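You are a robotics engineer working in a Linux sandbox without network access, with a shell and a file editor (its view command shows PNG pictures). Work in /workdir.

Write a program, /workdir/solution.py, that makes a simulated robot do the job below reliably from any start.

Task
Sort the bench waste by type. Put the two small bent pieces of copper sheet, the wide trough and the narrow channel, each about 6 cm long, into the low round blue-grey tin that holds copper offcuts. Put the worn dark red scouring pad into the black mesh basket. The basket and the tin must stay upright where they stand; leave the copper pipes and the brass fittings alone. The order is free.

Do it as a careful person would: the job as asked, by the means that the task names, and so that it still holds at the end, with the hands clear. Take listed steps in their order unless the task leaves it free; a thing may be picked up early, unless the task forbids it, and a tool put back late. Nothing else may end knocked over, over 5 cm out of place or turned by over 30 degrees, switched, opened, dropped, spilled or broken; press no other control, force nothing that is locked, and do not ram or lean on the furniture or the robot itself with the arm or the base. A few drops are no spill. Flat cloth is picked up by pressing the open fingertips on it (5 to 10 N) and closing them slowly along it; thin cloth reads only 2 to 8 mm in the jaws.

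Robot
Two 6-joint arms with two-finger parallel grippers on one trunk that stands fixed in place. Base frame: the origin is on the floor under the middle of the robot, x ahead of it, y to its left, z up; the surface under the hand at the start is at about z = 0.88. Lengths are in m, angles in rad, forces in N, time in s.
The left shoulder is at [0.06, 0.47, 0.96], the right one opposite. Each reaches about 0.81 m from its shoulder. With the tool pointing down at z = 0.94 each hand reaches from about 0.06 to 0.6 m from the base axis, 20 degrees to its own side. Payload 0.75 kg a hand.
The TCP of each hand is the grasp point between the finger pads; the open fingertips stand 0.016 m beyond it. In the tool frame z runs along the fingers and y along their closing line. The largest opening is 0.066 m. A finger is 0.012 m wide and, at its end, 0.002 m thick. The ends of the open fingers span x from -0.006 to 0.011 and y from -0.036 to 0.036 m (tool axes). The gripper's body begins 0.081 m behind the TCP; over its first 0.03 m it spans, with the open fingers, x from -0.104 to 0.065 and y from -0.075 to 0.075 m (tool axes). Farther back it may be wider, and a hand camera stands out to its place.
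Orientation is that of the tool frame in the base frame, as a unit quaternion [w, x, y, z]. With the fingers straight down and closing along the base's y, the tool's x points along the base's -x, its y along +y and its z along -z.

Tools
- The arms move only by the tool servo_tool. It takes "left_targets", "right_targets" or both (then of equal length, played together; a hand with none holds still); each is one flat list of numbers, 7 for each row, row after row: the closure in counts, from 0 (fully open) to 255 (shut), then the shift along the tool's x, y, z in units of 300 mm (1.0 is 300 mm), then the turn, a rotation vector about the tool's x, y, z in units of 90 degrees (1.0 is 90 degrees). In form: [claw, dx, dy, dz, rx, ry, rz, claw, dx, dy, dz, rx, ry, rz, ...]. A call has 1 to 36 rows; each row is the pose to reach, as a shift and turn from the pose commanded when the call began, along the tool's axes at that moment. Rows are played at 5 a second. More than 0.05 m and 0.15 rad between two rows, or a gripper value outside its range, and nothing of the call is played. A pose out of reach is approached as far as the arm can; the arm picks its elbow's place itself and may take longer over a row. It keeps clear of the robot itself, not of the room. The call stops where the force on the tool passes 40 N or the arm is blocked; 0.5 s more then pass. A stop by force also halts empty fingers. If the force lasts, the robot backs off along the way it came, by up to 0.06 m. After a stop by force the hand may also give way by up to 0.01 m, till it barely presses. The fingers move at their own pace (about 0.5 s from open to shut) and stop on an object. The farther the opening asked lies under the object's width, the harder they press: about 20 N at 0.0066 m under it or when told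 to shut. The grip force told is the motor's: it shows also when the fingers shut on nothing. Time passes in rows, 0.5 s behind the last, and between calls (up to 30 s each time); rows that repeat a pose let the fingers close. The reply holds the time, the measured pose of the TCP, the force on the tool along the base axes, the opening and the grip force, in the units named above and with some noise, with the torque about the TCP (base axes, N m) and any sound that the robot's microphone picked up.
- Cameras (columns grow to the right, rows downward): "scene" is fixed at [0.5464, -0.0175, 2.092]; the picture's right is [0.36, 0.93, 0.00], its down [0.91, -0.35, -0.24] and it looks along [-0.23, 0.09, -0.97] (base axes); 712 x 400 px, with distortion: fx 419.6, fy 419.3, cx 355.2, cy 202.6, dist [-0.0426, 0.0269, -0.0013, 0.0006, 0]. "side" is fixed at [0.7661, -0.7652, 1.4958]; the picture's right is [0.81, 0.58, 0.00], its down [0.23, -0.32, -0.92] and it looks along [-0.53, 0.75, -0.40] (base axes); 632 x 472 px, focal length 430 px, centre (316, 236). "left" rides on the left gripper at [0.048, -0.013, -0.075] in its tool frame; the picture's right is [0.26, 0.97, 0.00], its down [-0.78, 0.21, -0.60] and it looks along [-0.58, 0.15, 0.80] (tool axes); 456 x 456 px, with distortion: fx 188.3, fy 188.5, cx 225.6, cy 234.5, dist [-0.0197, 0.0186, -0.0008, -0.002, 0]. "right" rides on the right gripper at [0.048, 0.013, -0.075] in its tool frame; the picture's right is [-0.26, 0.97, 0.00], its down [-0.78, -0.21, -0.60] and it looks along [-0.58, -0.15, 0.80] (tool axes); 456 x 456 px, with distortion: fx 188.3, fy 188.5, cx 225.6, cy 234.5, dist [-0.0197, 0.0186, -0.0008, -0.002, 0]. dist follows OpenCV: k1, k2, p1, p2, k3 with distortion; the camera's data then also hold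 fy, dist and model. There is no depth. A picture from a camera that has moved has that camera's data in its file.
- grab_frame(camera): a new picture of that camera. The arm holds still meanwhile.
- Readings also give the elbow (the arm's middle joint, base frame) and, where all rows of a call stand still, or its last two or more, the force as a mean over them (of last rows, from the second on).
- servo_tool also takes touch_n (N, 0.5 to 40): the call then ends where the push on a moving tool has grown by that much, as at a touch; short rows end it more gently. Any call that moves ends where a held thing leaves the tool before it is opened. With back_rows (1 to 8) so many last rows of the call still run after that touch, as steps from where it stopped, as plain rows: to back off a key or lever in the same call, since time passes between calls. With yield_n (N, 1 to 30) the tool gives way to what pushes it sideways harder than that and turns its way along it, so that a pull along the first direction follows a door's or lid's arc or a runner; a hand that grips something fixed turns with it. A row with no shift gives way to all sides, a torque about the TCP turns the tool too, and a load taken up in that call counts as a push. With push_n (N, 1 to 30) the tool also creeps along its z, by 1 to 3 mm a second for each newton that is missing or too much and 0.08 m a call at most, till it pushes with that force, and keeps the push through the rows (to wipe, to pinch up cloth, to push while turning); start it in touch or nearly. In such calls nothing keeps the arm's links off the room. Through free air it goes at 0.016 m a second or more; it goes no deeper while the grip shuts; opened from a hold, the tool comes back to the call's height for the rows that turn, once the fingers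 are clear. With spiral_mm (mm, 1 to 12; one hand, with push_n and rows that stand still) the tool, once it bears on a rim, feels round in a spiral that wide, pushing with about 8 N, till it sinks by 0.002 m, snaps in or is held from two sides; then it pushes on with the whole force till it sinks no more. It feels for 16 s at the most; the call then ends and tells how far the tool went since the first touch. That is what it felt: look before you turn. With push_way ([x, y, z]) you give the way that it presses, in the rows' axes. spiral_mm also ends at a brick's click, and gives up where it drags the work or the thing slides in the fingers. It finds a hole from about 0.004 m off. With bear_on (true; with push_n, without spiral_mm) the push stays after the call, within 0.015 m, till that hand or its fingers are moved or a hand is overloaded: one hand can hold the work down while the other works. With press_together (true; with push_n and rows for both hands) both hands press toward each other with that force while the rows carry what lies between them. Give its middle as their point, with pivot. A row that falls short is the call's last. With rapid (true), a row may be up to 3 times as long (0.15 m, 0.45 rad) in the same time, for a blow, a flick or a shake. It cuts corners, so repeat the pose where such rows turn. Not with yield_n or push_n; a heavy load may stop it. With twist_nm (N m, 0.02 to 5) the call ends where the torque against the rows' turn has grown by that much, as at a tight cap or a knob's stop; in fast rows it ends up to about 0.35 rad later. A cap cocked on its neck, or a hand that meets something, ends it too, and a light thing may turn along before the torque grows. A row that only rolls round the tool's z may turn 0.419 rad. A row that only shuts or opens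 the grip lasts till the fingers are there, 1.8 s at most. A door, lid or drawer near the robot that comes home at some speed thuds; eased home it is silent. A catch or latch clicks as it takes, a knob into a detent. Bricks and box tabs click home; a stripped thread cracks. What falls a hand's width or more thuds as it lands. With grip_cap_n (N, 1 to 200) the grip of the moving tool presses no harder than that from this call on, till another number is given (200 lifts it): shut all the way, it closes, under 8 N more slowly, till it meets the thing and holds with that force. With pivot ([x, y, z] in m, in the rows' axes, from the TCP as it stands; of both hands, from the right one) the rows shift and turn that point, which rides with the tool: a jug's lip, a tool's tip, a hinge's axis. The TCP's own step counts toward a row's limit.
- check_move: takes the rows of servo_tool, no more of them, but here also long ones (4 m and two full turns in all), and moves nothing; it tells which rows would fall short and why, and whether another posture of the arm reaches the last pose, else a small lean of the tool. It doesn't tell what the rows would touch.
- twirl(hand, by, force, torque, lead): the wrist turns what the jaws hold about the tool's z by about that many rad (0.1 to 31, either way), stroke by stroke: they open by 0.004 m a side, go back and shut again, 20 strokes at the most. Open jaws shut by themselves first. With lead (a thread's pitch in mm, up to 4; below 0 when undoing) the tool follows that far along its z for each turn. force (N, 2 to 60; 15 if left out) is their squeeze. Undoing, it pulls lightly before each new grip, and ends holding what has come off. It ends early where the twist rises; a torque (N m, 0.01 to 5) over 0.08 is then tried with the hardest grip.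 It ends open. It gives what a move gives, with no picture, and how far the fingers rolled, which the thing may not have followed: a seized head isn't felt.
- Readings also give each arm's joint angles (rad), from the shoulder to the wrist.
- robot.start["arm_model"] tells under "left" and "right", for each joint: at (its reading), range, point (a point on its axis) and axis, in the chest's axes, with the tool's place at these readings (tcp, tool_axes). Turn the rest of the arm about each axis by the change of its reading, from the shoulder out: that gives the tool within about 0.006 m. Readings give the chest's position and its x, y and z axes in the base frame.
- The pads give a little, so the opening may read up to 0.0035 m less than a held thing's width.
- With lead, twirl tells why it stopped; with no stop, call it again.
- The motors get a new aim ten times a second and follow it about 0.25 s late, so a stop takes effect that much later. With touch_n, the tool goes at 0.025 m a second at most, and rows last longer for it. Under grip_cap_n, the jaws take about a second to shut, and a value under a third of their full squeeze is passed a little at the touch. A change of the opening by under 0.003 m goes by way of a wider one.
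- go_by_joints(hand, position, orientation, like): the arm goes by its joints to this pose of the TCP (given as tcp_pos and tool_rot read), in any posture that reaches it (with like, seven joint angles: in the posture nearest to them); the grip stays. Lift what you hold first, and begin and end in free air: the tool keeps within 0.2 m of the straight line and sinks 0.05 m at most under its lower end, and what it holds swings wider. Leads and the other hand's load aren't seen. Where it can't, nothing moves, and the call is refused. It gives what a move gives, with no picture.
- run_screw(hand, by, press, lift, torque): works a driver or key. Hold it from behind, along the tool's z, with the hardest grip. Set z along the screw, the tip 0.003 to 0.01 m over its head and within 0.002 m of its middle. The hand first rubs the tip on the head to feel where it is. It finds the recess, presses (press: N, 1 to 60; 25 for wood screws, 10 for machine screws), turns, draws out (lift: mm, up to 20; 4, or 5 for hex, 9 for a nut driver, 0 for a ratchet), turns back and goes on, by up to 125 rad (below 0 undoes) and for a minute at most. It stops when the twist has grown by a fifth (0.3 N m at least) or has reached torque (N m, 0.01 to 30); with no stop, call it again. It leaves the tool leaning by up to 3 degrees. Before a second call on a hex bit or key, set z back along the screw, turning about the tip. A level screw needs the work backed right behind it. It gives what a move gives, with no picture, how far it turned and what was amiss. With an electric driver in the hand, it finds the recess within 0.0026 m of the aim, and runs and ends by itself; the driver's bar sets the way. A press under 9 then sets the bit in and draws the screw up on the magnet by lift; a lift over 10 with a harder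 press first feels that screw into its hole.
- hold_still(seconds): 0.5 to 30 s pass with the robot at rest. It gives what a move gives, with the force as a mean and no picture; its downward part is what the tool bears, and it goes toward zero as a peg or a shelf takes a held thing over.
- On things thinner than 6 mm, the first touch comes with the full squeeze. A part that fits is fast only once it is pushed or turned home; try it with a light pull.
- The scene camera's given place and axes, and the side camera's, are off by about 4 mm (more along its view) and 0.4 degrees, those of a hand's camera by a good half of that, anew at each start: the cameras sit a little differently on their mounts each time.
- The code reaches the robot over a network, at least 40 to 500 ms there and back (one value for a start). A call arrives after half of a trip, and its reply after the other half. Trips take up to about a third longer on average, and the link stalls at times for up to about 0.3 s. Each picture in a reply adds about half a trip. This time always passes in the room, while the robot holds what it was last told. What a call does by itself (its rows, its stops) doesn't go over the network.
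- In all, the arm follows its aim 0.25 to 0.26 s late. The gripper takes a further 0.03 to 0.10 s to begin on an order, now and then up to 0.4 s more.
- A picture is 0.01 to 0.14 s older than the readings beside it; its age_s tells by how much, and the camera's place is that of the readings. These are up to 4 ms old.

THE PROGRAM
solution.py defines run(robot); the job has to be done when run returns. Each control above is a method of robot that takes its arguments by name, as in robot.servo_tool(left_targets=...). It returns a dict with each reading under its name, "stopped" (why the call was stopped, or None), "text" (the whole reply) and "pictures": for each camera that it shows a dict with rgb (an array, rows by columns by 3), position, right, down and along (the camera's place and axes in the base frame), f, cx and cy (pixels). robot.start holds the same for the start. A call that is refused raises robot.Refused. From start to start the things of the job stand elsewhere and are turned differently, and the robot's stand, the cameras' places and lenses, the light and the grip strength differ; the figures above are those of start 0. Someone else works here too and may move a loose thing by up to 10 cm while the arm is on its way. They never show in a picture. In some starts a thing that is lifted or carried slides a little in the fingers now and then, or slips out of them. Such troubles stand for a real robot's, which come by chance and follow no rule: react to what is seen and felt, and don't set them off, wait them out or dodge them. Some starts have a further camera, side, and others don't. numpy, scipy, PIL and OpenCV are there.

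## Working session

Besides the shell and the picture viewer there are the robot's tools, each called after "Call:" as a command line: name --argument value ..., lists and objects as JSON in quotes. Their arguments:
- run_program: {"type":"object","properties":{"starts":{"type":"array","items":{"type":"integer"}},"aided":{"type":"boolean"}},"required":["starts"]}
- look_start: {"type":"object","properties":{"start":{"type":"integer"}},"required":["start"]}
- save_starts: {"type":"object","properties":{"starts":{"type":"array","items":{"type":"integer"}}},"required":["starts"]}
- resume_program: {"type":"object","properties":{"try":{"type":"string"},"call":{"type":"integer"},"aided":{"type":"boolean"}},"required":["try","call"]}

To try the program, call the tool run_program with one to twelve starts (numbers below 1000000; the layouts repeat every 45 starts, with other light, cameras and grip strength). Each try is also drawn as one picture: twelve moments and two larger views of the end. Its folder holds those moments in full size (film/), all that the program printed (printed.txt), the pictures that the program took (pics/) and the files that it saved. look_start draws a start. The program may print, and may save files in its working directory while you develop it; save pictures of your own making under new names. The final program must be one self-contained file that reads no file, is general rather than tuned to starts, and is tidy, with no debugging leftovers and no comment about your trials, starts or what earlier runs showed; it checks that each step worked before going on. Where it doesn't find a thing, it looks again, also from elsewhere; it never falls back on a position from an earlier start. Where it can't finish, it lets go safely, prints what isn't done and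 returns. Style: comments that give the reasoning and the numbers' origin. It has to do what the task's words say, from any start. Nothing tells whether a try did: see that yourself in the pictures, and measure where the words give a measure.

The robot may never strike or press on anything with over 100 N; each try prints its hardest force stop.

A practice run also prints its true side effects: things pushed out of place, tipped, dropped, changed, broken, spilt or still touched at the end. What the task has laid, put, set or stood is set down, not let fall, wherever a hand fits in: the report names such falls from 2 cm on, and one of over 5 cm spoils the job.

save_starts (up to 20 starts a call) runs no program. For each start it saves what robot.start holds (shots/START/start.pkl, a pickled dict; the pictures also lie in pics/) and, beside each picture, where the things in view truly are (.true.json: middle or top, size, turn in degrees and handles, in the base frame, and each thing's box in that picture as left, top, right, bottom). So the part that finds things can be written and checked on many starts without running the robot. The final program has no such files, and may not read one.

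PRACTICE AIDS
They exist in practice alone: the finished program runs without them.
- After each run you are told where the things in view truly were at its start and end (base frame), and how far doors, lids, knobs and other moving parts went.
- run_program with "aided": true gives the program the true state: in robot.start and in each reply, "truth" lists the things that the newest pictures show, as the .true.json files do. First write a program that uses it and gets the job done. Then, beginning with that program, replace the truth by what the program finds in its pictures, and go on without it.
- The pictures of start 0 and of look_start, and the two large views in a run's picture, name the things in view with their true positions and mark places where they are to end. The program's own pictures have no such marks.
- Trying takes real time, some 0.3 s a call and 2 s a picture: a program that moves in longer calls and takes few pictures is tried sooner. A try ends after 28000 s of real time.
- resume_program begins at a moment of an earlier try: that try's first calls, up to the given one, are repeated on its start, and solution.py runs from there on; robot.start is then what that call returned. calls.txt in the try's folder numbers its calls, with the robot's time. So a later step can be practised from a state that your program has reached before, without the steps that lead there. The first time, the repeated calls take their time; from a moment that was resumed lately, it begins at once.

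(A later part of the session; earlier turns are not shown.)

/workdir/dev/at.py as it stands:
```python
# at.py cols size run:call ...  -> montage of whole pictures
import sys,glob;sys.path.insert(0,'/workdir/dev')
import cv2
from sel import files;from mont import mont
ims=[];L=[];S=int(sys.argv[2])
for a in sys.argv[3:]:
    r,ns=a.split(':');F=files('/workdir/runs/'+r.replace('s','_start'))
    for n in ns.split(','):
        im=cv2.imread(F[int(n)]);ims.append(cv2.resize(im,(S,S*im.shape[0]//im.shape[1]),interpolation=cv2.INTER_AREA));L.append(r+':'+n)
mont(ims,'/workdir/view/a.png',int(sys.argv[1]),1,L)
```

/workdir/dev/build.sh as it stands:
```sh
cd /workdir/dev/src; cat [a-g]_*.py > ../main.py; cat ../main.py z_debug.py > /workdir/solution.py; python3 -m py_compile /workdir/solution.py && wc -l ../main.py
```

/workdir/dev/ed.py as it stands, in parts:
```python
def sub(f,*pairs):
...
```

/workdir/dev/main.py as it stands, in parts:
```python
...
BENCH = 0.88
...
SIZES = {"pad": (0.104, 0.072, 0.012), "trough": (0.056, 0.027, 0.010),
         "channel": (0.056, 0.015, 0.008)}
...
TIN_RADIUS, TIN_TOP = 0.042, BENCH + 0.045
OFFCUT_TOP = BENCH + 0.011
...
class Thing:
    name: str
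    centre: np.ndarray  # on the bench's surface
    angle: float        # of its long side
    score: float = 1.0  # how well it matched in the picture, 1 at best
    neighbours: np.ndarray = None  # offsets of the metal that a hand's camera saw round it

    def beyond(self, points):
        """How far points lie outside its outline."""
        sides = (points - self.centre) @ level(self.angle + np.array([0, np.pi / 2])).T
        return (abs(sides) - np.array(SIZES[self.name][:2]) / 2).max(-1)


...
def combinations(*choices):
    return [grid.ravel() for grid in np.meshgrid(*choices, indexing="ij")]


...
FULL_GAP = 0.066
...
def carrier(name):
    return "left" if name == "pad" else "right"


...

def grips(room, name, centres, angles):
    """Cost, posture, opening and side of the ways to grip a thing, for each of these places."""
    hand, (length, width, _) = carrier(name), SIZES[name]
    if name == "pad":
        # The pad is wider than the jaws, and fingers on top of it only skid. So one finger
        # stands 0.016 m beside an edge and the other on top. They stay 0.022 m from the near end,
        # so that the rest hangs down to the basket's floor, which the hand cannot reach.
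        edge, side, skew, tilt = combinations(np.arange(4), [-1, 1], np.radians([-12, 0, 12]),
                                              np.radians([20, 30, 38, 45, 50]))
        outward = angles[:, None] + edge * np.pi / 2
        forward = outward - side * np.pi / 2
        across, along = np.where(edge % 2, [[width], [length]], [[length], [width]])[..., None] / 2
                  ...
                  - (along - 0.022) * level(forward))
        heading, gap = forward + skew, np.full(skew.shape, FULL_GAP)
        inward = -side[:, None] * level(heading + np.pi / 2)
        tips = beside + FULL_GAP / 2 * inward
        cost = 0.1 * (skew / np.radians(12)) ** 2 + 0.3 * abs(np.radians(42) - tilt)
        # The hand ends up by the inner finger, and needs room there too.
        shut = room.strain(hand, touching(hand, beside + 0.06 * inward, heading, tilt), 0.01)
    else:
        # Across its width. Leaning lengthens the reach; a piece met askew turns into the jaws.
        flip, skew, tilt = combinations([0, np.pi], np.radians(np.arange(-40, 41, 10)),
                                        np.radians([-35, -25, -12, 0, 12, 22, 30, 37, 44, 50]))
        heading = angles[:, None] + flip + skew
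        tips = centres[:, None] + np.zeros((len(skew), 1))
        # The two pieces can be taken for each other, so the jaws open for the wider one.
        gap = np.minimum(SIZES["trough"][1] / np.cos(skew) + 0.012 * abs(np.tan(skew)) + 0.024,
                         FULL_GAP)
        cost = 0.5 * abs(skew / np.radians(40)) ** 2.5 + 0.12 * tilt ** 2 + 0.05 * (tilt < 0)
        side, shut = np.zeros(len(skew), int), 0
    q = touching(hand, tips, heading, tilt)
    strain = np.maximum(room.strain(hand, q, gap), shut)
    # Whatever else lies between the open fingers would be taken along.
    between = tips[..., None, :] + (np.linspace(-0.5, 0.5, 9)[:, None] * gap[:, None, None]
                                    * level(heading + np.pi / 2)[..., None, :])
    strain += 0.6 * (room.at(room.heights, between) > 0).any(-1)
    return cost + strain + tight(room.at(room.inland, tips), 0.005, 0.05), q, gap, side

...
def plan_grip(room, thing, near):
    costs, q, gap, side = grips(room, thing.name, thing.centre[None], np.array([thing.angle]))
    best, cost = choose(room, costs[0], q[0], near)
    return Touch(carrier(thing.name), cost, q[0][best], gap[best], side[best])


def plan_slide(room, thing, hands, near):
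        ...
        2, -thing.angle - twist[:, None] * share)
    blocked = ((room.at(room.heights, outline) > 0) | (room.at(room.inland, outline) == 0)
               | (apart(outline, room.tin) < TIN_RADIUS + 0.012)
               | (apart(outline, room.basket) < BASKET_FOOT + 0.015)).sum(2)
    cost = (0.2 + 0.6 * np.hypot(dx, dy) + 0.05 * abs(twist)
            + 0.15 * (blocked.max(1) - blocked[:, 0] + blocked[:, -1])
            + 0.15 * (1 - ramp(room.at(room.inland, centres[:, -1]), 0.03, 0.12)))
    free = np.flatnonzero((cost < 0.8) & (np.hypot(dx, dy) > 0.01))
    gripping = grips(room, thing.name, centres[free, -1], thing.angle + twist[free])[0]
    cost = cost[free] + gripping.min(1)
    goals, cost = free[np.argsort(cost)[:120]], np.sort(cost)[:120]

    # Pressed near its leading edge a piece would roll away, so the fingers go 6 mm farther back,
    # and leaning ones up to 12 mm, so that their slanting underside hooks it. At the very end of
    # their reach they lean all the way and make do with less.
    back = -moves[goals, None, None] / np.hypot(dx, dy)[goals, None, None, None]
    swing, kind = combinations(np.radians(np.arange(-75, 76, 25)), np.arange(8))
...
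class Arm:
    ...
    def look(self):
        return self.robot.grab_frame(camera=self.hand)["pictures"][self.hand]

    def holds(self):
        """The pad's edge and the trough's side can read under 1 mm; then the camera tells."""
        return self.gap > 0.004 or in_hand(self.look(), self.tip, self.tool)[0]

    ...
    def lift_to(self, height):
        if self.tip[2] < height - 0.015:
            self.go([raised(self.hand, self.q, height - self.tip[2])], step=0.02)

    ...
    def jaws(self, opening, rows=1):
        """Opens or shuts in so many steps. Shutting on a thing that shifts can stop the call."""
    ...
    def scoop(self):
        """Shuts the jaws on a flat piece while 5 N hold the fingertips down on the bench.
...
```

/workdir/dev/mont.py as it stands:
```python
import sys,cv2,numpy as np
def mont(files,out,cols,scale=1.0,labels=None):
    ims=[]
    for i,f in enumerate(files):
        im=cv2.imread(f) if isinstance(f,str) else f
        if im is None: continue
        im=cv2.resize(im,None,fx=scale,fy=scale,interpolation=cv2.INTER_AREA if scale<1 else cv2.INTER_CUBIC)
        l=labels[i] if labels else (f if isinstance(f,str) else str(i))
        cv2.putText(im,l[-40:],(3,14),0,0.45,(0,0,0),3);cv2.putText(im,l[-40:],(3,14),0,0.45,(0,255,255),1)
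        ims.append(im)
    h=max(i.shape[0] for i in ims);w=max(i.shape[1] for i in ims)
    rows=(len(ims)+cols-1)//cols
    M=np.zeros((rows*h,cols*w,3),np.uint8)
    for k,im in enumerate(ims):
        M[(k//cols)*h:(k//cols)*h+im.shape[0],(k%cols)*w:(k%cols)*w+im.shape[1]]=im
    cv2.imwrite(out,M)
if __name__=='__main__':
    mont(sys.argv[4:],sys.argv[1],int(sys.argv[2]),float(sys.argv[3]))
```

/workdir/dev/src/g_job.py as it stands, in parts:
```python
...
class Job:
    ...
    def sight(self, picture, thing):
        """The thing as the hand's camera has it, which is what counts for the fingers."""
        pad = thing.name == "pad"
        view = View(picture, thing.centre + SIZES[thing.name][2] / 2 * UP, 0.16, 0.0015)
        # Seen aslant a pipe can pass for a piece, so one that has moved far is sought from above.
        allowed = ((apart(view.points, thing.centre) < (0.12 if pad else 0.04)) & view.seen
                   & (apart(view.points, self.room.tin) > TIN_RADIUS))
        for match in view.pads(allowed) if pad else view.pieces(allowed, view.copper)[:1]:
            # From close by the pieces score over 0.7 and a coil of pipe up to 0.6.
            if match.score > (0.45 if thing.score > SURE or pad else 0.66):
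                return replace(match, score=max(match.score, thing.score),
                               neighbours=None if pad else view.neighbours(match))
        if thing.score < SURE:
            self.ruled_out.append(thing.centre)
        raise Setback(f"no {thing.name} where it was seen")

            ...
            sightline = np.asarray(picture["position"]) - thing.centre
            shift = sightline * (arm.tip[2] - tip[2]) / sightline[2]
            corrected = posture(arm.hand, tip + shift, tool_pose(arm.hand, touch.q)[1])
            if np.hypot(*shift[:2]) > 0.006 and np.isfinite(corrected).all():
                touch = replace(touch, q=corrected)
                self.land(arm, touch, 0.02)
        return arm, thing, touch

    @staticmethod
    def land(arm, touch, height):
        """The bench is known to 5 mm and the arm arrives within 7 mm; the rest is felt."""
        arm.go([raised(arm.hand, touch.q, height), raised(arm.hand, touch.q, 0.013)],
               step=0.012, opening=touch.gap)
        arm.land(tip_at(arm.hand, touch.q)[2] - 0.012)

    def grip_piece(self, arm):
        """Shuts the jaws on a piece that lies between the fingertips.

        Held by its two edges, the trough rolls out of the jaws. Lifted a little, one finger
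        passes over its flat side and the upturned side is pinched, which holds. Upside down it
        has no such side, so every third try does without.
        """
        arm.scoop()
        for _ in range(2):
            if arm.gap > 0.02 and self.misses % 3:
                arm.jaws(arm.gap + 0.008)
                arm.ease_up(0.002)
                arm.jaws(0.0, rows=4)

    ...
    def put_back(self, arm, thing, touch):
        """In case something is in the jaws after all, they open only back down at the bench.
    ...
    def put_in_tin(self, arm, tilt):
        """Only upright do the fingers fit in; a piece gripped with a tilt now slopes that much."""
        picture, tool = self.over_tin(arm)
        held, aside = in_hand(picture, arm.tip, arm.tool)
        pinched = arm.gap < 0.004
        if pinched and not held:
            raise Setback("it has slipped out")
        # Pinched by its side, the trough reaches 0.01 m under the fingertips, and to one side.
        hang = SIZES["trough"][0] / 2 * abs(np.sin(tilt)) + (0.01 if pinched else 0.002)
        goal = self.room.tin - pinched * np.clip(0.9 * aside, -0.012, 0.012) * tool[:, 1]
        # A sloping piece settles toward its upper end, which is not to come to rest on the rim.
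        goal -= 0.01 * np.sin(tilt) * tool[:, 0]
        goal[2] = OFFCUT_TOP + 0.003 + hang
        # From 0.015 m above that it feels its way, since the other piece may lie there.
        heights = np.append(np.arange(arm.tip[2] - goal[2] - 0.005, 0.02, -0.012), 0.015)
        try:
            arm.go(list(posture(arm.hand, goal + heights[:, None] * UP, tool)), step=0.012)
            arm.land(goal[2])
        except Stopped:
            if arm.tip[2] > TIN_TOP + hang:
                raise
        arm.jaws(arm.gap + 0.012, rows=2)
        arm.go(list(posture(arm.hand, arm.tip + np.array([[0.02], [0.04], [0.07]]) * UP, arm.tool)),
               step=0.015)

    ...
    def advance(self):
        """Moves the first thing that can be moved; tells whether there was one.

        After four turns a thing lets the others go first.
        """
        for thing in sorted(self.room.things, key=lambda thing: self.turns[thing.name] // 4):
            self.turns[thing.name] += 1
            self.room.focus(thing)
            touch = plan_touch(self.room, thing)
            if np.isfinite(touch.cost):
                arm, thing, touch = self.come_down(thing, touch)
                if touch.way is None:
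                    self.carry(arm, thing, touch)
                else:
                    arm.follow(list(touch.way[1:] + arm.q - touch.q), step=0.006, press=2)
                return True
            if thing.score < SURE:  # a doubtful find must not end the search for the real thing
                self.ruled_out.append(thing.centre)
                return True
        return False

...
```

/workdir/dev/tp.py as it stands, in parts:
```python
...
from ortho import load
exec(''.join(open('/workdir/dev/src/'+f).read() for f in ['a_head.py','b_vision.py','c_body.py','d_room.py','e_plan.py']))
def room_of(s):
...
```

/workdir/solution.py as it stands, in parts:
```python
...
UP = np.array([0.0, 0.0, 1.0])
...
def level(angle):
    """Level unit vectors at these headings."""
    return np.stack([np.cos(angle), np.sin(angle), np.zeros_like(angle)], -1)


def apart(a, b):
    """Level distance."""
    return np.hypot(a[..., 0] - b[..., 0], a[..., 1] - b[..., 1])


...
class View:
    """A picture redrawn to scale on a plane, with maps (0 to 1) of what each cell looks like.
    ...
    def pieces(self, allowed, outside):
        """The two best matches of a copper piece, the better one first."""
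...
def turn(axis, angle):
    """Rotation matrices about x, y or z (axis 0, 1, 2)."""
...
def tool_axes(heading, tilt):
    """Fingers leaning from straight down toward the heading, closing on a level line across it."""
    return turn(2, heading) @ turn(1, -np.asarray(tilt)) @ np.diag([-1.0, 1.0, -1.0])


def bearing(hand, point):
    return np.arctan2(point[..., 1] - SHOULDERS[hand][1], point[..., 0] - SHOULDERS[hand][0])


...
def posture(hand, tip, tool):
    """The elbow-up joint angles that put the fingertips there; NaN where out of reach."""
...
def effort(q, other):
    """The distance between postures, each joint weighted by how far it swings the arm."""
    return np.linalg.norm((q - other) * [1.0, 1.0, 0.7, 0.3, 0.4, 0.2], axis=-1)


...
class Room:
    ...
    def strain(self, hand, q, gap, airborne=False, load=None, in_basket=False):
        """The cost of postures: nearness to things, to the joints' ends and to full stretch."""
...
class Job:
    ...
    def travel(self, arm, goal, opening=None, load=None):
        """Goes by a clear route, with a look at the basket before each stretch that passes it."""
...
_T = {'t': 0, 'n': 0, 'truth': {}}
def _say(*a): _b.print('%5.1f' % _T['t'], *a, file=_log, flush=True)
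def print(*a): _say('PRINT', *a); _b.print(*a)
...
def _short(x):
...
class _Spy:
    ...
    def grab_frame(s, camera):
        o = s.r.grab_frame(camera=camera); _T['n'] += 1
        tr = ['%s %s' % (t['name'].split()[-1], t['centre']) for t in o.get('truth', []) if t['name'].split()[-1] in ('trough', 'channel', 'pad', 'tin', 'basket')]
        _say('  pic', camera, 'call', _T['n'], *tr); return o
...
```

View /workdir/view/a.png

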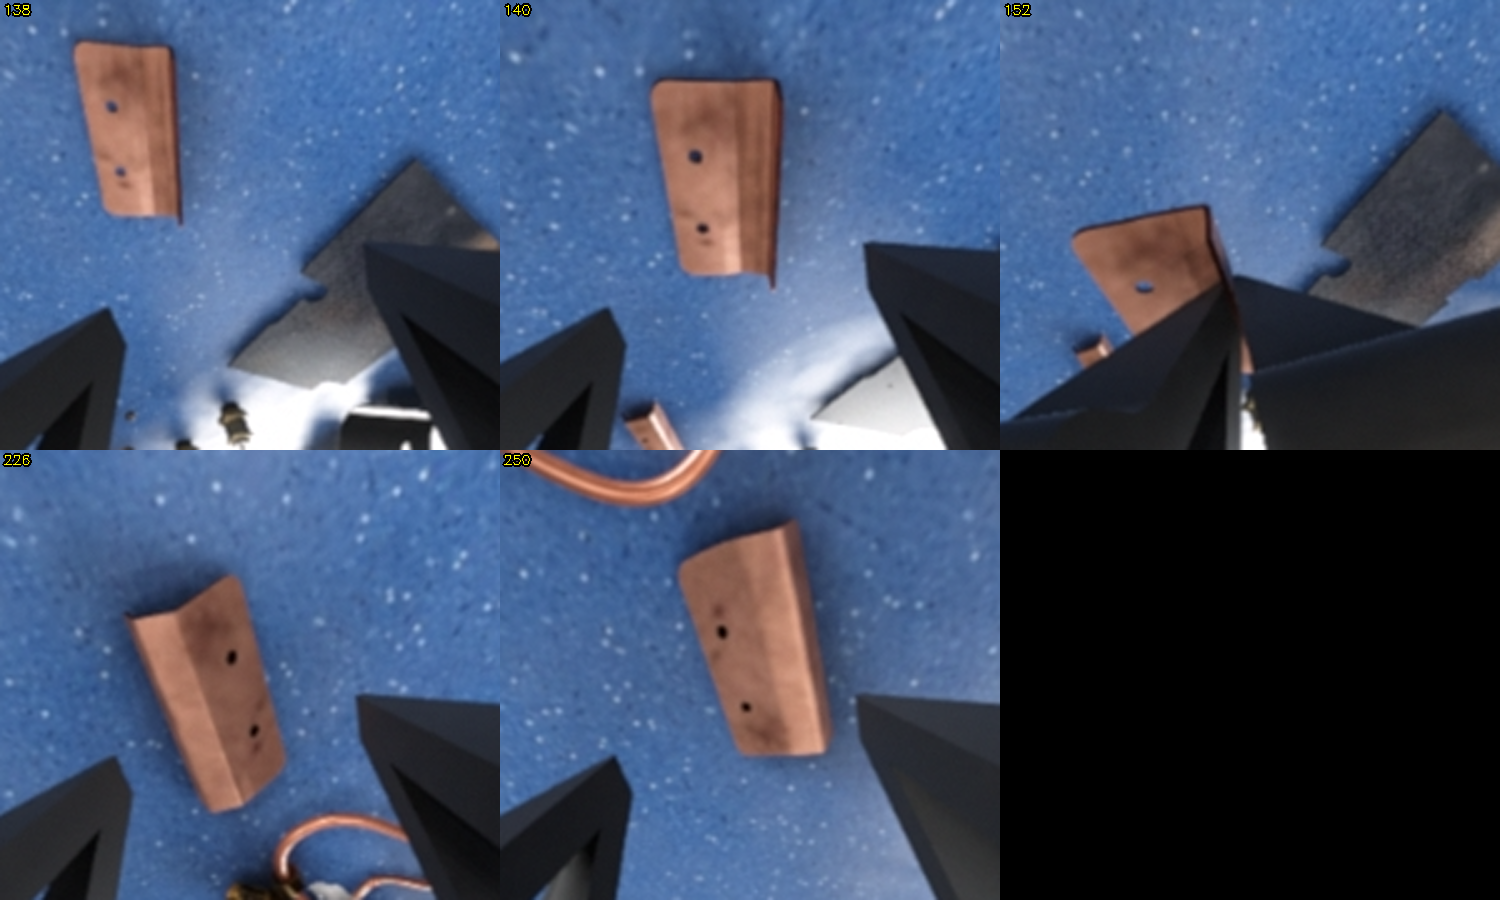

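```bash
cd /workdir/dev; rm -rf /tmp/src_v10; cp -r src /tmp/src_v10; PYTHONPATH=. python3 - <<'E'
from ed import sub
sub('a_head.py','''    neighbours: np.ndarray = None  # offsets of the metal that a hand's camera saw round it
''','''    neighbours: np.ndarray = None  # offsets of the metal that a hand's camera saw round it
    endwise: bool = False          # whether a piece is better gripped by its ends
''')
sub('e_plan.py','''def grips(room, name, centres, angles):
    """Cost, posture, opening and side of the ways to grip a thing, for each of these places."""
    hand, (length, width, _) = carrier(name), SIZES[name]
    if name == "pad":''','''def grips(room, thing, centres, angles):
    """Cost, posture, opening and side of the ways to grip a thing, for each of these places."""
    hand, (length, width, _) = carrier(thing.name), SIZES[thing.name]
    if thing.name == "pad":''',
'''        # Across its width. Leaning lengthens the reach; a piece met askew turns into the jaws.
        flip, skew, tilt = combinations([0, np.pi], np.radians(np.arange(-40, 41, 10)),
                                        np.radians([-35, -25, -12, 0, 12, 22, 30, 37, 44, 50]))
        heading = angles[:, None] + flip + skew
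        tips = centres[:, None] + np.zeros((len(skew), 1))
        # The two pieces can be taken for each other, so the jaws open for the wider one.
        gap = np.minimum(SIZES["trough"][1] / np.cos(skew) + 0.012 * abs(np.tan(skew)) + 0.024,
                         FULL_GAP)
        cost = 0.5 * abs(skew / np.radians(40)) ** 2.5 + 0.12 * tilt ** 2 + 0.05 * (tilt < 0)
''','''        # Leaning lengthens the reach. Across its width, a piece met askew turns into the jaws;
        # its ends leave only 5 mm to each open finger, so they are met square on.
        flip, swing, tilt = combinations([0, np.pi], np.radians([*range(-40, 41, 10), 90]),
                                         np.radians([-35, -25, -12, 0, 12, 22, 30, 37, 44, 50]))
        ends = swing > np.pi / 4
        heading, skew = angles[:, None] + flip + swing, swing * ~ends
        tips = centres[:, None] + np.zeros((len(skew), 1))
        # The two pieces can be taken for each other, so the jaws open for the wider one.
        span = np.where(ends, length, SIZES["trough"][1])
        gap = np.minimum(span / np.cos(skew) + 0.012 * abs(np.tan(skew)) + 0.024, FULL_GAP)
        cost = (0.5 * abs(skew / np.radians(40)) ** 2.5 + 0.12 * tilt ** 2 + 0.05 * (tilt < 0)
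                + 0.8 * (ends != thing.endwise))
''',
'grips(room, thing.name, thing.centre[None]','grips(room, thing, thing.centre[None]',
'grips(room, thing.name, centres[free, -1]','grips(room, thing, centres[free, -1]')
sub('g_job.py','''                return replace(match, score=max(match.score, thing.score),
''','''                return replace(match, score=max(match.score, thing.score), endwise=thing.endwise,
''',
'''    def grip_piece(self, arm):
        """Shuts the jaws on a piece that lies between the fingertips.

        Held by its two edges, the trough rolls out of the jaws. Lifted a little, one finger
        passes over its flat side and the upturned side is pinched, which holds. Upside down it
        has no such side, so every third try does without.
        """
        arm.scoop()
        for _ in range(2):
            if arm.gap > 0.02 and self.misses % 3:
''','''    @staticmethod
    def grip_piece(arm):
        """Shuts the jaws on a piece that lies between the fingertips.

        Held across its width, the trough rolls out of the jaws. Lifted a little, one finger
        passes over its flat side and the upturned side is pinched, which holds.
        """
        arm.scoop()
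        for _ in range(2):
            if 0.02 < arm.gap < 0.04:
''',
'''        goal[2] = OFFCUT_TOP + 0.003 + hang
''','''        # Round a piece's ends, the fingers' sloping backs fit only 0.01 m under the rim.
        goal[2] = max(OFFCUT_TOP + 0.003 + hang, (TIN_TOP - 0.01) * (arm.gap > 0.04))
''',
'arm.jaws(arm.gap + 0.012, rows=2)','arm.jaws(min(arm.gap + 0.012, SIZES["trough"][0] + 0.005), rows=2)',
'''            self.turns[thing.name] += 1
''','''            self.turns[thing.name] += 1
            # A trough that has fallen upside down is a low roof, which the fingers ride over
            # unless they take it by its ends. So after every two misses the way of gripping changes.
            thing.endwise = self.misses % 4 >= 2
''')
E
cd /workdir; sh dev/build.sh; awk 'length>100' dev/main.py
cat > dev/hack_ends.py <<'E'

# ---- HACK: pieces only, always by their ends; each is lifted and put back twice before delivery
_left = {'n': 4}
_pit = Job.put_in_tin
def _pit2(s, arm, tilt):
    _left['k'] = _left.get('k', 0) + 1
    return _pit(s, arm, tilt)
_carry = Job.carry
def _carry2(s, arm, thing, touch):
    if _left['n'] <= 0: return _carry(s, arm, thing, touch)
    _left['n'] -= 1
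    z = arm.tip[2]; s.grip_piece(arm); g = arm.gap
    try: arm.lift_to(BENCH + 0.075)
    except Setback as e: print('lift', e)
    arm.look()
    print('ENDS', thing.name, _short(touch)[:36], 'z %.4f gap %.4f %.4f' % (z, g, arm.gap), 'ok' if arm.gap > 0.04 else 'MISS')
    s.put_back(arm, thing, touch)
Job.carry = _carry2
_adv = Job.advance
def _adv2(s):
    s.misses = 2; s.pad_in_basket = True
    s.room.things = [t for t in s.room.things if t.name != 'pad'][::1 if _left['n'] % 2 else -1]
    return _adv(s)
Job.advance = _adv2
E
cat dev/hack_ends.py >> solution.py; grep -n "survey" runs/056_start321/log.txt | sed -n 5,9p; sed -n 345,348p runs/056_start321/log.txt | cut -c1-120
```

```text
1358 ../main.py
            # unless they take it by its ends. So after every two misses the way of gripping changes.
209:320.8 == survey
273:387.8 == survey
310:448.1 == survey
346:500.1 == survey
385:545.2 == survey
500.1 r go [ 0.283 -0.576  1.223] err [-3.  3. -0.] dq [  5. -14.  11.   2.   0.   0.] F [ 2.  1. -7.] g 0.0299 
500.1 == survey
500.1   pic scene call 222 trough [0.433, -0.308, 0.885] tin [0.274, -0.427, 0.903] channel [0.266, -0.429, 0.894] pad [
500.1   find_basket [[0.44  0.175 0.88 ], 0.672] 
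```

Call:
resume_program --try "056_start321" --call 221 --aided true

```text
start 321: the program ran to its end; ended at 1575 s after 499 calls; force stops 1, the hardest at 40 N; side effects: none; picture: runs/057_start321/film.png
truly, at the start (base frame, m): copper trough middle [0.494, -0.111, 0.884], turned -108.0 degrees; scrap tin middle [0.274, -0.427, 0.903], turned -67.0 degrees; copper channel middle [0.552, -0.231, 0.884], turned 126.0 degrees; scouring pad middle [0.275, -0.164, 0.886]; waste paper basket middle [0.448, 0.175, 1.025], turned -96.0 degrees; wire brush middle [0.26, 0.47, 0.9], turned -88.0 degrees; pipe offcut middle [0.29, -0.421, 0.887], turned -67.0 degrees; pipe offcut middle [0.275, -0.427, 0.887], turned -67.0 degrees; pipe offcut middle [0.259, -0.434, 0.887], turned -67.0 degrees; copper boiler plate middle [0.499, 0.41, 0.883], turned -90.0 degrees; union nut on the gauge pipe middle [0.483, -0.356, 0.886], turned -89.0 degrees; steel cab side middle [0.497, 0.58, 0.881], turned -90.0 degrees; pressure gauge middle [0.552, -0.367, 0.89], turned -89.0 degrees; thick copper pipe middle [0.544, -0.345, 0.887], turned -90.0 degrees; bent copper pipe middle [0.56, -0.433, 0.887], turned -90.0 degrees; thin copper pipe middle [0.57, -0.351, 0.882], turned -90.0 degrees
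truly, at the end (base frame, m): copper trough middle [0.272, -0.453, 0.896], turned -138.0 degrees; scrap tin middle [0.28, -0.453, 0.903], turned -67.0 degrees; copper channel middle [0.285, -0.462, 0.89], turned -126.0 degrees; scouring pad middle [0.479, 0.204, 0.89]; waste paper basket middle [0.448, 0.175, 1.025], turned -96.0 degrees; wire brush middle [0.26, 0.47, 0.9], turned -88.0 degrees; pipe offcut middle [0.264, -0.455, 0.887], turned -68.0 degrees; vice jaw middle [0.214, 0.8, 0.948], slid to 0.0 (shut 0.0, open 0.08); vice screw bar middle [0.135, 0.8, 0.926], turned to 0.0 degrees (shut 0.0, open 200.0); steel cab side middle [0.497, 0.58, 0.881], turned -90.0 degrees
truly, parts that move: vice jaw slides from 0 (shut) to 80 (open) mm: 0 at the start, 0 to 0 on the way, 0 at the end; vice screw bar turns from 0 (shut) to 200 (open) degrees: 0 at the start, 0 to 0 on the way, 0 at the end; valve adjuster turns from -180 (shut) to 180 (open) degrees: 0 at the start, 0 to 0 on the way, 0 at the end; valve adjuster turns from -180 (shut) to 180 (open) degrees: -0 at the start, -0 to -0 on the way, -0 at the end; valve adjuster turns from -180 (shut) to 180 (open) degrees: 0 at the start, 0 to 0 on the way, -0 at the end; bath lid turns from 0 (shut) to 105 (open) degrees: -0 at the start, -0 to -0 on the way, -0 at the end; timer dial turns from 0 (shut) to 120 (open) degrees: 0 at the start, 0 to 0 on the way, 0 at the end; start button slides from 0 (shut) to 3 (open) mm: -0 at the start, -0 to -0 on the way, -0 at the end
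ENDS channel Touch(right c0.01 tilt12 hd50 d0.523 z 0.8805 gap 0.0000 0.0000 MISS
ENDS trough Touch(right c0.01 tilt12 hd25 d0.521 z 0.8790 gap 0.0000 0.0000 MISS
ENDS channel Touch(right c0.05 tilt30 hd-270 d0.5 z 0.8854 gap 0.0000 0.0000 MISS
ENDS trough Touch(right c0.02 tilt22 hd25 d0.486 z 0.8784 gap 0.0001 0.0001 MISS
Looking again: the trough was not delivered.
Looking again: the trough was not delivered.
Looking again: the trough was not delivered.
Looking again: the trough was not delivered.
Looking again: the trough was not delivered.
Carrying the trough: it has slipped out.
Looking again: the trough was not delivered.
Looking again: the channel was not delivered.
Looking again: the trough was not delivered.
Carrying the trough: stopped in row 5 (right hand): the held thing left the tool; the commanded pose is now the measured one.
Carrying the trough: it has slipped out.
Looking again: the trough was not delivered.
All sorted.
```

```bash
cd /workdir; grep -E "STOP|== carry|PRINT|r jaws|r land|pic right|plan_grip|== put" runs/057_start321/log.txt | sed -E 's/ q\[.*//; s/ pad \[.*//; s/channel \[[^]]*\]//' | cut -c1-150 | sed -n 1,48p;  echo ...; grep -E "STOP|== carry|PRINT|r jaws|r land|pic right|plan_grip|== put" runs/057_start321/log.txt | sed -E 's/ q\[.*//; s/ pad \[.*//; s/channel \[[^]]*\]//' | cut -c1-150 | tail -32
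```

```text
478.3   plan_grip Touch(right c0.01 tilt12 hd50 d0.524 gap0.066
485.4   pic right call 5 trough [0.496, -0.124, 0.884] tin [0.276, -0.451, 0.903] 
485.4   plan_grip Touch(right c0.01 tilt12 hd50 d0.521 gap0.066
488.8   pic right call 7 trough [0.496, -0.124, 0.884] tin [0.276, -0.451, 0.903] 
488.8   plan_grip Touch(right c0.01 tilt12 hd50 d0.523 gap0.066
502.4 r land [ 0.554 -0.236  0.881] low 0.869 896.7 894.1 890.1 885.8 882.1 880.6 880.6 880.5 880.5 F [-14.  -5.   4.]
506.2 r jaws [ 0.553 -0.233  0.88 ] F [ 4.  3. 14.] g 0.0 25.1
508.2   pic right call 19 trough [0.496, -0.124, 0.884] tin [0.276, -0.451, 0.903] 
508.2 PRINT ENDS channel Touch(right c0.01 tilt12 hd50 d0.523 z 0.8805 gap 0.0000 0.0000 MISS
514.8 r jaws [ 0.554 -0.236  0.892] F [3. 1. 1.] g 0.0658 0.1
521.5   plan_grip Touch(right c0.01 tilt12 hd30 d0.527 gap0.066
529.1   pic right call 27 trough [0.496, -0.124, 0.884] tin [0.276, -0.451, 0.903] 
529.1   plan_grip Touch(right c0.01 tilt12 hd25 d0.521 gap0.066
532.3   pic right call 29 trough [0.496, -0.124, 0.884] tin [0.276, -0.451, 0.903] 
532.3   plan_grip Touch(right c0.01 tilt12 hd25 d0.521 gap0.066
545.5 r land [ 0.492 -0.135  0.879] low 0.869 898.1 893.8 891.5 886.7 883.2 879.1 879.0 879.0 879.0 F [-1. -1.  5.]
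549.6 r jaws [ 0.494 -0.132  0.88 ] F [5. 3. 9.] g 0.0 26.2
551.7   pic right call 41 trough [0.504, -0.132, 0.884] tin [0.276, -0.451, 0.903] 
551.7 PRINT ENDS trough Touch(right c0.01 tilt12 hd25 d0.521 z 0.8790 gap 0.0000 0.0000 MISS
558.6 r jaws [ 0.491 -0.133  0.89 ] F [-1. -1. -2.] g 0.0659 0.0
565.9   plan_grip Touch(right c0.04 tilt30 hd-270 d0.551 gap0.066
573.8   pic right call 49 trough [0.504, -0.132, 0.884] tin [0.276, -0.451, 0.903] 
573.8   plan_grip Touch(right c0.04 tilt30 hd90 d0.550 gap0.066
576.9   pic right call 51 trough [0.504, -0.132, 0.884] tin [0.276, -0.451, 0.903] 
576.9   plan_grip Touch(right c0.05 tilt30 hd-270 d0.553 gap0.066
588.9 r land [ 0.584 -0.214  0.885] low 0.871 897.5 894.9 890.9 888.3 885.8 885.7 885.5 885.4 F [-9. -4.  7.]
593.0 r jaws [ 0.584 -0.214  0.884] F [-7. -3.  8.] g 0.0 25.7
595.1   pic right call 62 trough [0.504, -0.132, 0.884] tin [0.276, -0.451, 0.903] 
595.1 PRINT ENDS channel Touch(right c0.05 tilt30 hd-270 d0.5 z 0.8854 gap 0.0000 0.0000 MISS
601.7 r jaws [ 0.58  -0.214  0.891] F [-12.  -3.  -2.] g 0.0657 0.1
609.4   plan_grip Touch(right c0.03 tilt22 hd30 d0.492 gap0.066
616.7   pic right call 70 trough [0.504, -0.132, 0.884] tin [0.276, -0.451, 0.903] 
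616.7   plan_grip Touch(right c0.02 tilt22 hd25 d0.486 gap0.066
619.7   pic right call 72 trough [0.504, -0.132, 0.884] tin [0.276, -0.451, 0.903] 
619.7   plan_grip Touch(right c0.02 tilt22 hd25 d0.486 gap0.066
632.7 r land [ 0.499 -0.139  0.878] low 0.870 897.6 894.1 890.0 888.3 883.7 878.9 878.4 878.4 878.4 F [-8. -7.  1.]
637.5 r jaws [ 0.501 -0.138  0.878] F [-4. -5.  9.] g 0.0001 24.8
639.5   pic right call 84 trough [0.53, -0.129, 0.884] tin [0.276, -0.451, 0.903] 
639.5 PRINT ENDS trough Touch(right c0.02 tilt22 hd25 d0.486 z 0.8784 gap 0.0001 0.0001 MISS
645.6 r jaws [ 0.498 -0.144  0.889] F [-2. -2.  4.] g 0.0658 0.1
653.1   plan_grip Touch(right c0.85 tilt22 hd30 d0.552 gap0.054
662.1   pic right call 92 trough [0.53, -0.129, 0.884] tin [0.276, -0.451, 0.903] 
666.5   pic right call 94 trough [0.53, -0.129, 0.884] tin [0.276, -0.451, 0.903] 
684.4 r land [ 0.626 -0.185  0.882] low 0.871 897.2 895.4 893.5 889.7 886.7 883.5 883.4 881.8 881.8 881.4 881.5 F [-4. -2.  8.]
697.4   plan_grip Touch(right c0.83 tilt22 hd30 d0.551 gap0.051
706.2   pic right call 111 trough [0.53, -0.129, 0.884] tin [0.276, -0.451, 0.903] 
710.5   pic right call 113 trough [0.53, -0.129, 0.884] tin [0.276, -0.451, 0.903] 
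723.1 r land [ 0.628 -0.199  0.888] low 0.871 898.1 894.7 892.9 889.1 888.8 888.6 888.4 F [0. 2. 5.]
...
1445.7 PRINT Looking again: the channel was not delivered.
1452.7   plan_grip Touch(right c0.08 tilt25 hd-220 d0.549 gap0.066
1462.8   pic right call 445 trough [0.553, -0.193, 0.884] tin [0.28, -0.453, 0.903] 
1462.8   plan_grip Touch(right c0.08 tilt25 hd-220 d0.545 gap0.066
1466.0   pic right call 447 trough [0.553, -0.193, 0.884] tin [0.28, -0.453, 0.903] 
1466.0   plan_grip Touch(right c0.08 tilt25 hd-220 d0.547 gap0.066
1479.3 r land [ 0.559 -0.205  0.881] low 0.871 899.6 897.0 895.1 888.0 884.2 881.9 880.9 880.9 880.9 F [-18. -13.  -0.]
1479.3 == carry trough(0.5541 -0.2038 a50 s1.00) Touch(right c0.08 tilt25 hd-220 d0.547 gap0.066
1483.2 r jaws [ 0.562 -0.205  0.881] F [7. 5. 9.] g 0.0 25.7
1485.2   pic right call 459 trough [0.57, -0.171, 0.884] tin [0.28, -0.453, 0.903] 
1491.2 r jaws [ 0.557 -0.208  0.887] F [-15. -13.  -1.] g 0.0662 0.0
1491.2 PRINT Looking again: the trough was not delivered.
1501.6   plan_grip Touch(right c0.16 tilt35 hd-210 d0.548 gap0.066
1514.3   pic right call 471 trough [0.57, -0.171, 0.884] tin [0.28, -0.453, 0.903] 
1514.3   plan_grip Touch(right c0.18 tilt35 hd-215 d0.553 gap0.066
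1517.5   pic right call 473 trough [0.57, -0.171, 0.884] tin [0.28, -0.453, 0.903] 
1517.5   plan_grip Touch(right c0.18 tilt35 hd-215 d0.555 gap0.066
1529.4 r land [ 0.579 -0.185  0.881] low 0.871 896.7 891.8 889.9 883.3 881.3 881.2 881.0 881.0 F [-16. -13.   0.]
1529.4 == carry trough(0.5730 -0.1828 a55 s1.00) Touch(right c0.18 tilt35 hd-215 d0.555 gap0.066
1534.1 r jaws [ 0.582 -0.185  0.881] F [ 6.  6. 10.] g 0.0518 32.7
1536.1 == put_in_tin
1544.2   pic right call 486 trough [0.284, -0.436, 0.971] tin [0.28, -0.453, 0.903] 
1547.0 STOP call 487 stopped in row 5 (right hand): the held thing left the tool; the commanded pose is now the measured one
1547.0 PRINT Carrying the trough: stopped in row 5 (right hand): the held thing left the tool; the commanded pose is now the measured one.
1547.0   pic right call 488 trough [0.271, -0.46, 0.897] tin [0.28, -0.453, 0.903] 
1547.0 == put_in_tin
1549.0   pic right call 490 trough [0.271, -0.456, 0.897] tin [0.28, -0.453, 0.903] 
1549.0 PRINT Carrying the trough: it has slipped out.
1549.0   pic right call 491 trough [0.271, -0.455, 0.897] tin [0.28, -0.453, 0.903] 
1563.7 r jaws [ 0.575 -0.19   0.891] F [-7. -7. -2.] g 0.0662 0.0
1563.7 PRINT Looking again: the trough was not delivered.
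1574.2 PRINT All sorted.
```

```bash
cd /workdir; ls runs/057_start321/pics | head -8; cat dev/sel.py; grep -E "pic right" runs/057_start321/log.txt | head -12 | cut -c1-140; python3 dev/at.py 4 400 057s321:7,19,29,41,51,62,72,84
```

```text
262_scene.json
262_scene.png
264_right.json
264_right.png
266_right.json
266_right.png
279_right.json
279_right.png
# montage of the pictures taken just before log lines matching a word
import sys,glob,re;sys.path.insert(0,'/workdir/dev')
import cv2,numpy as np
from mont import mont
def calls(d,word):
    out=[];last=None
    for l in open(d+'/log.txt'):
        m=re.search(r'pic (\w+) call (\d+)',l)
        if m:last=m
        elif word in l and last and (not out or out[-1][0]!=int(last[2])):out.append((int(last[2]),last[1],l))
    return out
def files(d):
    "call number -> picture file, by order"
    fs=[f for f in sorted(glob.glob(d+'/pics/*.png'),key=lambda f:int(f.split('/')[-1].split('_')[0])) if not f.split('/')[-1].startswith('000')]
    ns=[int(m[2]) for m in re.finditer(r'pic (\w+) call (\d+)',open(d+'/log.txt').read())]
    return dict(zip(ns,fs))
if __name__=='__main__':
    ims=[];L=[];S=int(sys.argv[4])
    for d in sorted(glob.glob('/workdir/runs/'+sys.argv[1]+'*')):
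        F=files(d)
        for n,cam,l in calls(d,sys.argv[2]):
            if cam in('scene','side'):continue
            im=cv2.imread(F[n]);ims.append(cv2.resize(im[20:340,68:388],(S,S),interpolation=cv2.INTER_AREA));L.append(d.split('start')[-1]+':'+F[n].split('/')[-1][:3]+' '+re.findall(r'-?\d\.\d\d\d',l.split(sys.argv[2])[1]+'0.000')[-2 if 'tin' in sys.argv[2] else 0])
    mont(ims,'/workdir/view/a.png',int(sys.argv[3]),1,L)
485.4   pic right call 5 trough [0.496, -0.124, 0.884] tin [0.276, -0.451, 0.903] channel [0.555, -0.231, 0.884] pad [0.479, 0.204, 0.89] ba
488.8   pic right call 7 trough [0.496, -0.124, 0.884] tin [0.276, -0.451, 0.903] channel [0.555, -0.231, 0.884] pad [0.479, 0.204, 0.89] ba
508.2   pic right call 19 trough [0.496, -0.124, 0.884] tin [0.276, -0.451, 0.903] channel [0.583, -0.215, 0.884] pad [0.479, 0.204, 0.89] b
529.1   pic right call 27 trough [0.496, -0.124, 0.884] tin [0.276, -0.451, 0.903] channel [0.583, -0.215, 0.884] pad [0.479, 0.204, 0.89] b
532.3   pic right call 29 trough [0.496, -0.124, 0.884] tin [0.276, -0.451, 0.903] channel [0.583, -0.215, 0.884] pad [0.479, 0.204, 0.89] b
551.7   pic right call 41 trough [0.504, -0.132, 0.884] tin [0.276, -0.451, 0.903] channel [0.583, -0.215, 0.884] pad [0.479, 0.204, 0.89] b
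573.8   pic right call 49 trough [0.504, -0.132, 0.884] tin [0.276, -0.451, 0.903] channel [0.583, -0.215, 0.884] pad [0.479, 0.204, 0.89] b
576.9   pic right call 51 trough [0.504, -0.132, 0.884] tin [0.276, -0.451, 0.903] channel [0.583, -0.215, 0.884] pad [0.479, 0.204, 0.89] b
595.1   pic right call 62 trough [0.504, -0.132, 0.884] tin [0.276, -0.451, 0.903] channel [0.611, -0.19, 0.886] pad [0.479, 0.204, 0.89] ba
616.7   pic right call 70 trough [0.504, -0.132, 0.884] tin [0.276, -0.451, 0.903] channel [0.611, -0.19, 0.886] pad [0.479, 0.204, 0.89] ba
619.7   pic right call 72 trough [0.504, -0.132, 0.884] tin [0.276, -0.451, 0.903] channel [0.611, -0.19, 0.886] pad [0.479, 0.204, 0.89] ba
639.5   pic right call 84 trough [0.53, -0.129, 0.884] tin [0.276, -0.451, 0.903] channel [0.611, -0.19, 0.886] pad [0.479, 0.204, 0.89] bas
```

View /workdir/view/a.png

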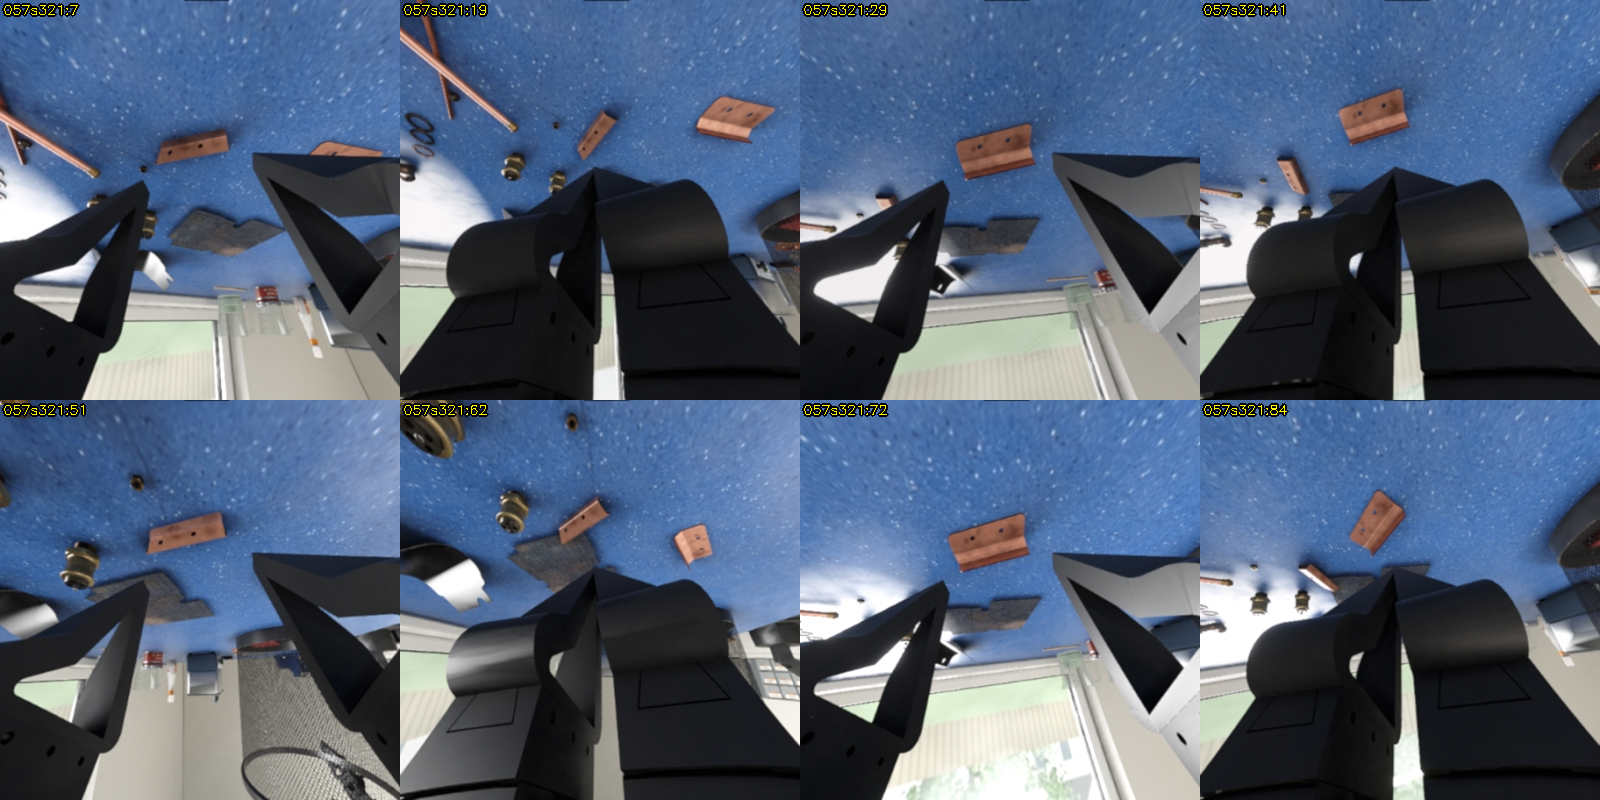

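```bash
cd /workdir; cat > dev/hack_flip.py <<'E'

# ---- HACK: drop the trough till it lies upside down, then grip it by the ends several times
_S = {'n': N_TESTS, 'flipped': False, 'drops': 0}
def _true(s, name='copper trough'):
    o = s.robot.r.grab_frame(camera='scene'); _T['n'] += 1; _say('  pic scene call', _T['n'])
    return [t for t in o['truth'] if t['name'] == name]
_carry = Job.carry
def _carry2(s, arm, thing, touch):
    if not _S['flipped']:
        s.grip_piece(arm); _S['drops'] += 1
        try:
            arm.lift_to(BENCH + 0.075)
            goal = _S['place'] + 0.10 * UP; b = bearing('right', goal)
            tools = tool_axes(b + np.radians(np.arange(-150, 151, 30)), 0.0) @ turn(0, 0.5 * (-1) ** _S['drops'])
            q = posture('right', goal, tools); c = s.room.strain('right', q, 0.02) + 0.1 * np.nan_to_num(effort(q, arm.q))
            s.travel(arm, q[np.argmin(c)], load='piece')
        except Setback as e: print('lift', e)
        arm.jaws(0.04); return
    if _S['n'] <= 0: return _carry(s, arm, thing, touch)
    _S['n'] -= 1
    pic = arm.look(); low = arm.tip[2] - 0.006 * abs(arm.tool[2, 0])
    view = View(pic, np.append(arm.tip[:2], low + 0.005), 0.08, 0.001)
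    p = view.pieces((apart(view.points, arm.tip) < 0.03) & view.seen, view.copper)[0]
    ax = level(np.arctan2(arm.tool[1, 1], arm.tool[0, 1]) - np.array([np.pi / 2, 0]))
    off = ax @ (p.centre - arm.tip) * 1000
    z = arm.tip[2]; s.grip_piece(arm); g = arm.gap
    try: arm.lift_to(BENCH + 0.075)
    except Setback as e: print('lift', e)
    arm.look()
    print('ENDS', _short(touch)[12:32], 'ahead %.0f aside %.0f s%.2f z %.4f gap %.4f %.4f' % (*off, p.score, z, g, arm.gap), 'ok' if arm.gap > 0.04 else 'MISS')
    s.put_back(arm, thing, touch)
Job.carry = _carry2
_adv = Job.advance
def _adv2(s):
    t = _true(s)
    if not t: return False
    c = np.array(t[0]['centre']); _S.setdefault('place', np.append((s.room.tin[:2] + [0.42, s.room.basket[1] - 0.15]) / 2 + [0, 0.0], BENCH))
    was = _S['flipped']; _S['flipped'] = abs(c[2] - 0.885) < 1e-4
    if was != _S['flipped']: print('FLIPPED' if _S['flipped'] else 'RIGHTED', _S['drops'], c, t[0]['tilt'])
    if _S['drops'] >= 9 and not _S['flipped']: return False
    s.misses = 2 * _S['flipped']; s.turns = dict.fromkeys(SIZES, 0)
    s.room.things = [t for t in s.room.things if apart(t.centre, c) < 0.03] + [t for t in s.room.things if apart(t.centre, c) >= 0.03]
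    if not s.room.things or apart(s.room.things[0].centre, c) >= 0.03: return False
    return _adv(s)
Job.advance = _adv2
E
sh dev/build.sh; (echo "N_TESTS = 4"; cat dev/hack_flip.py) >> solution.py
```

```text
1358 ../main.py
```

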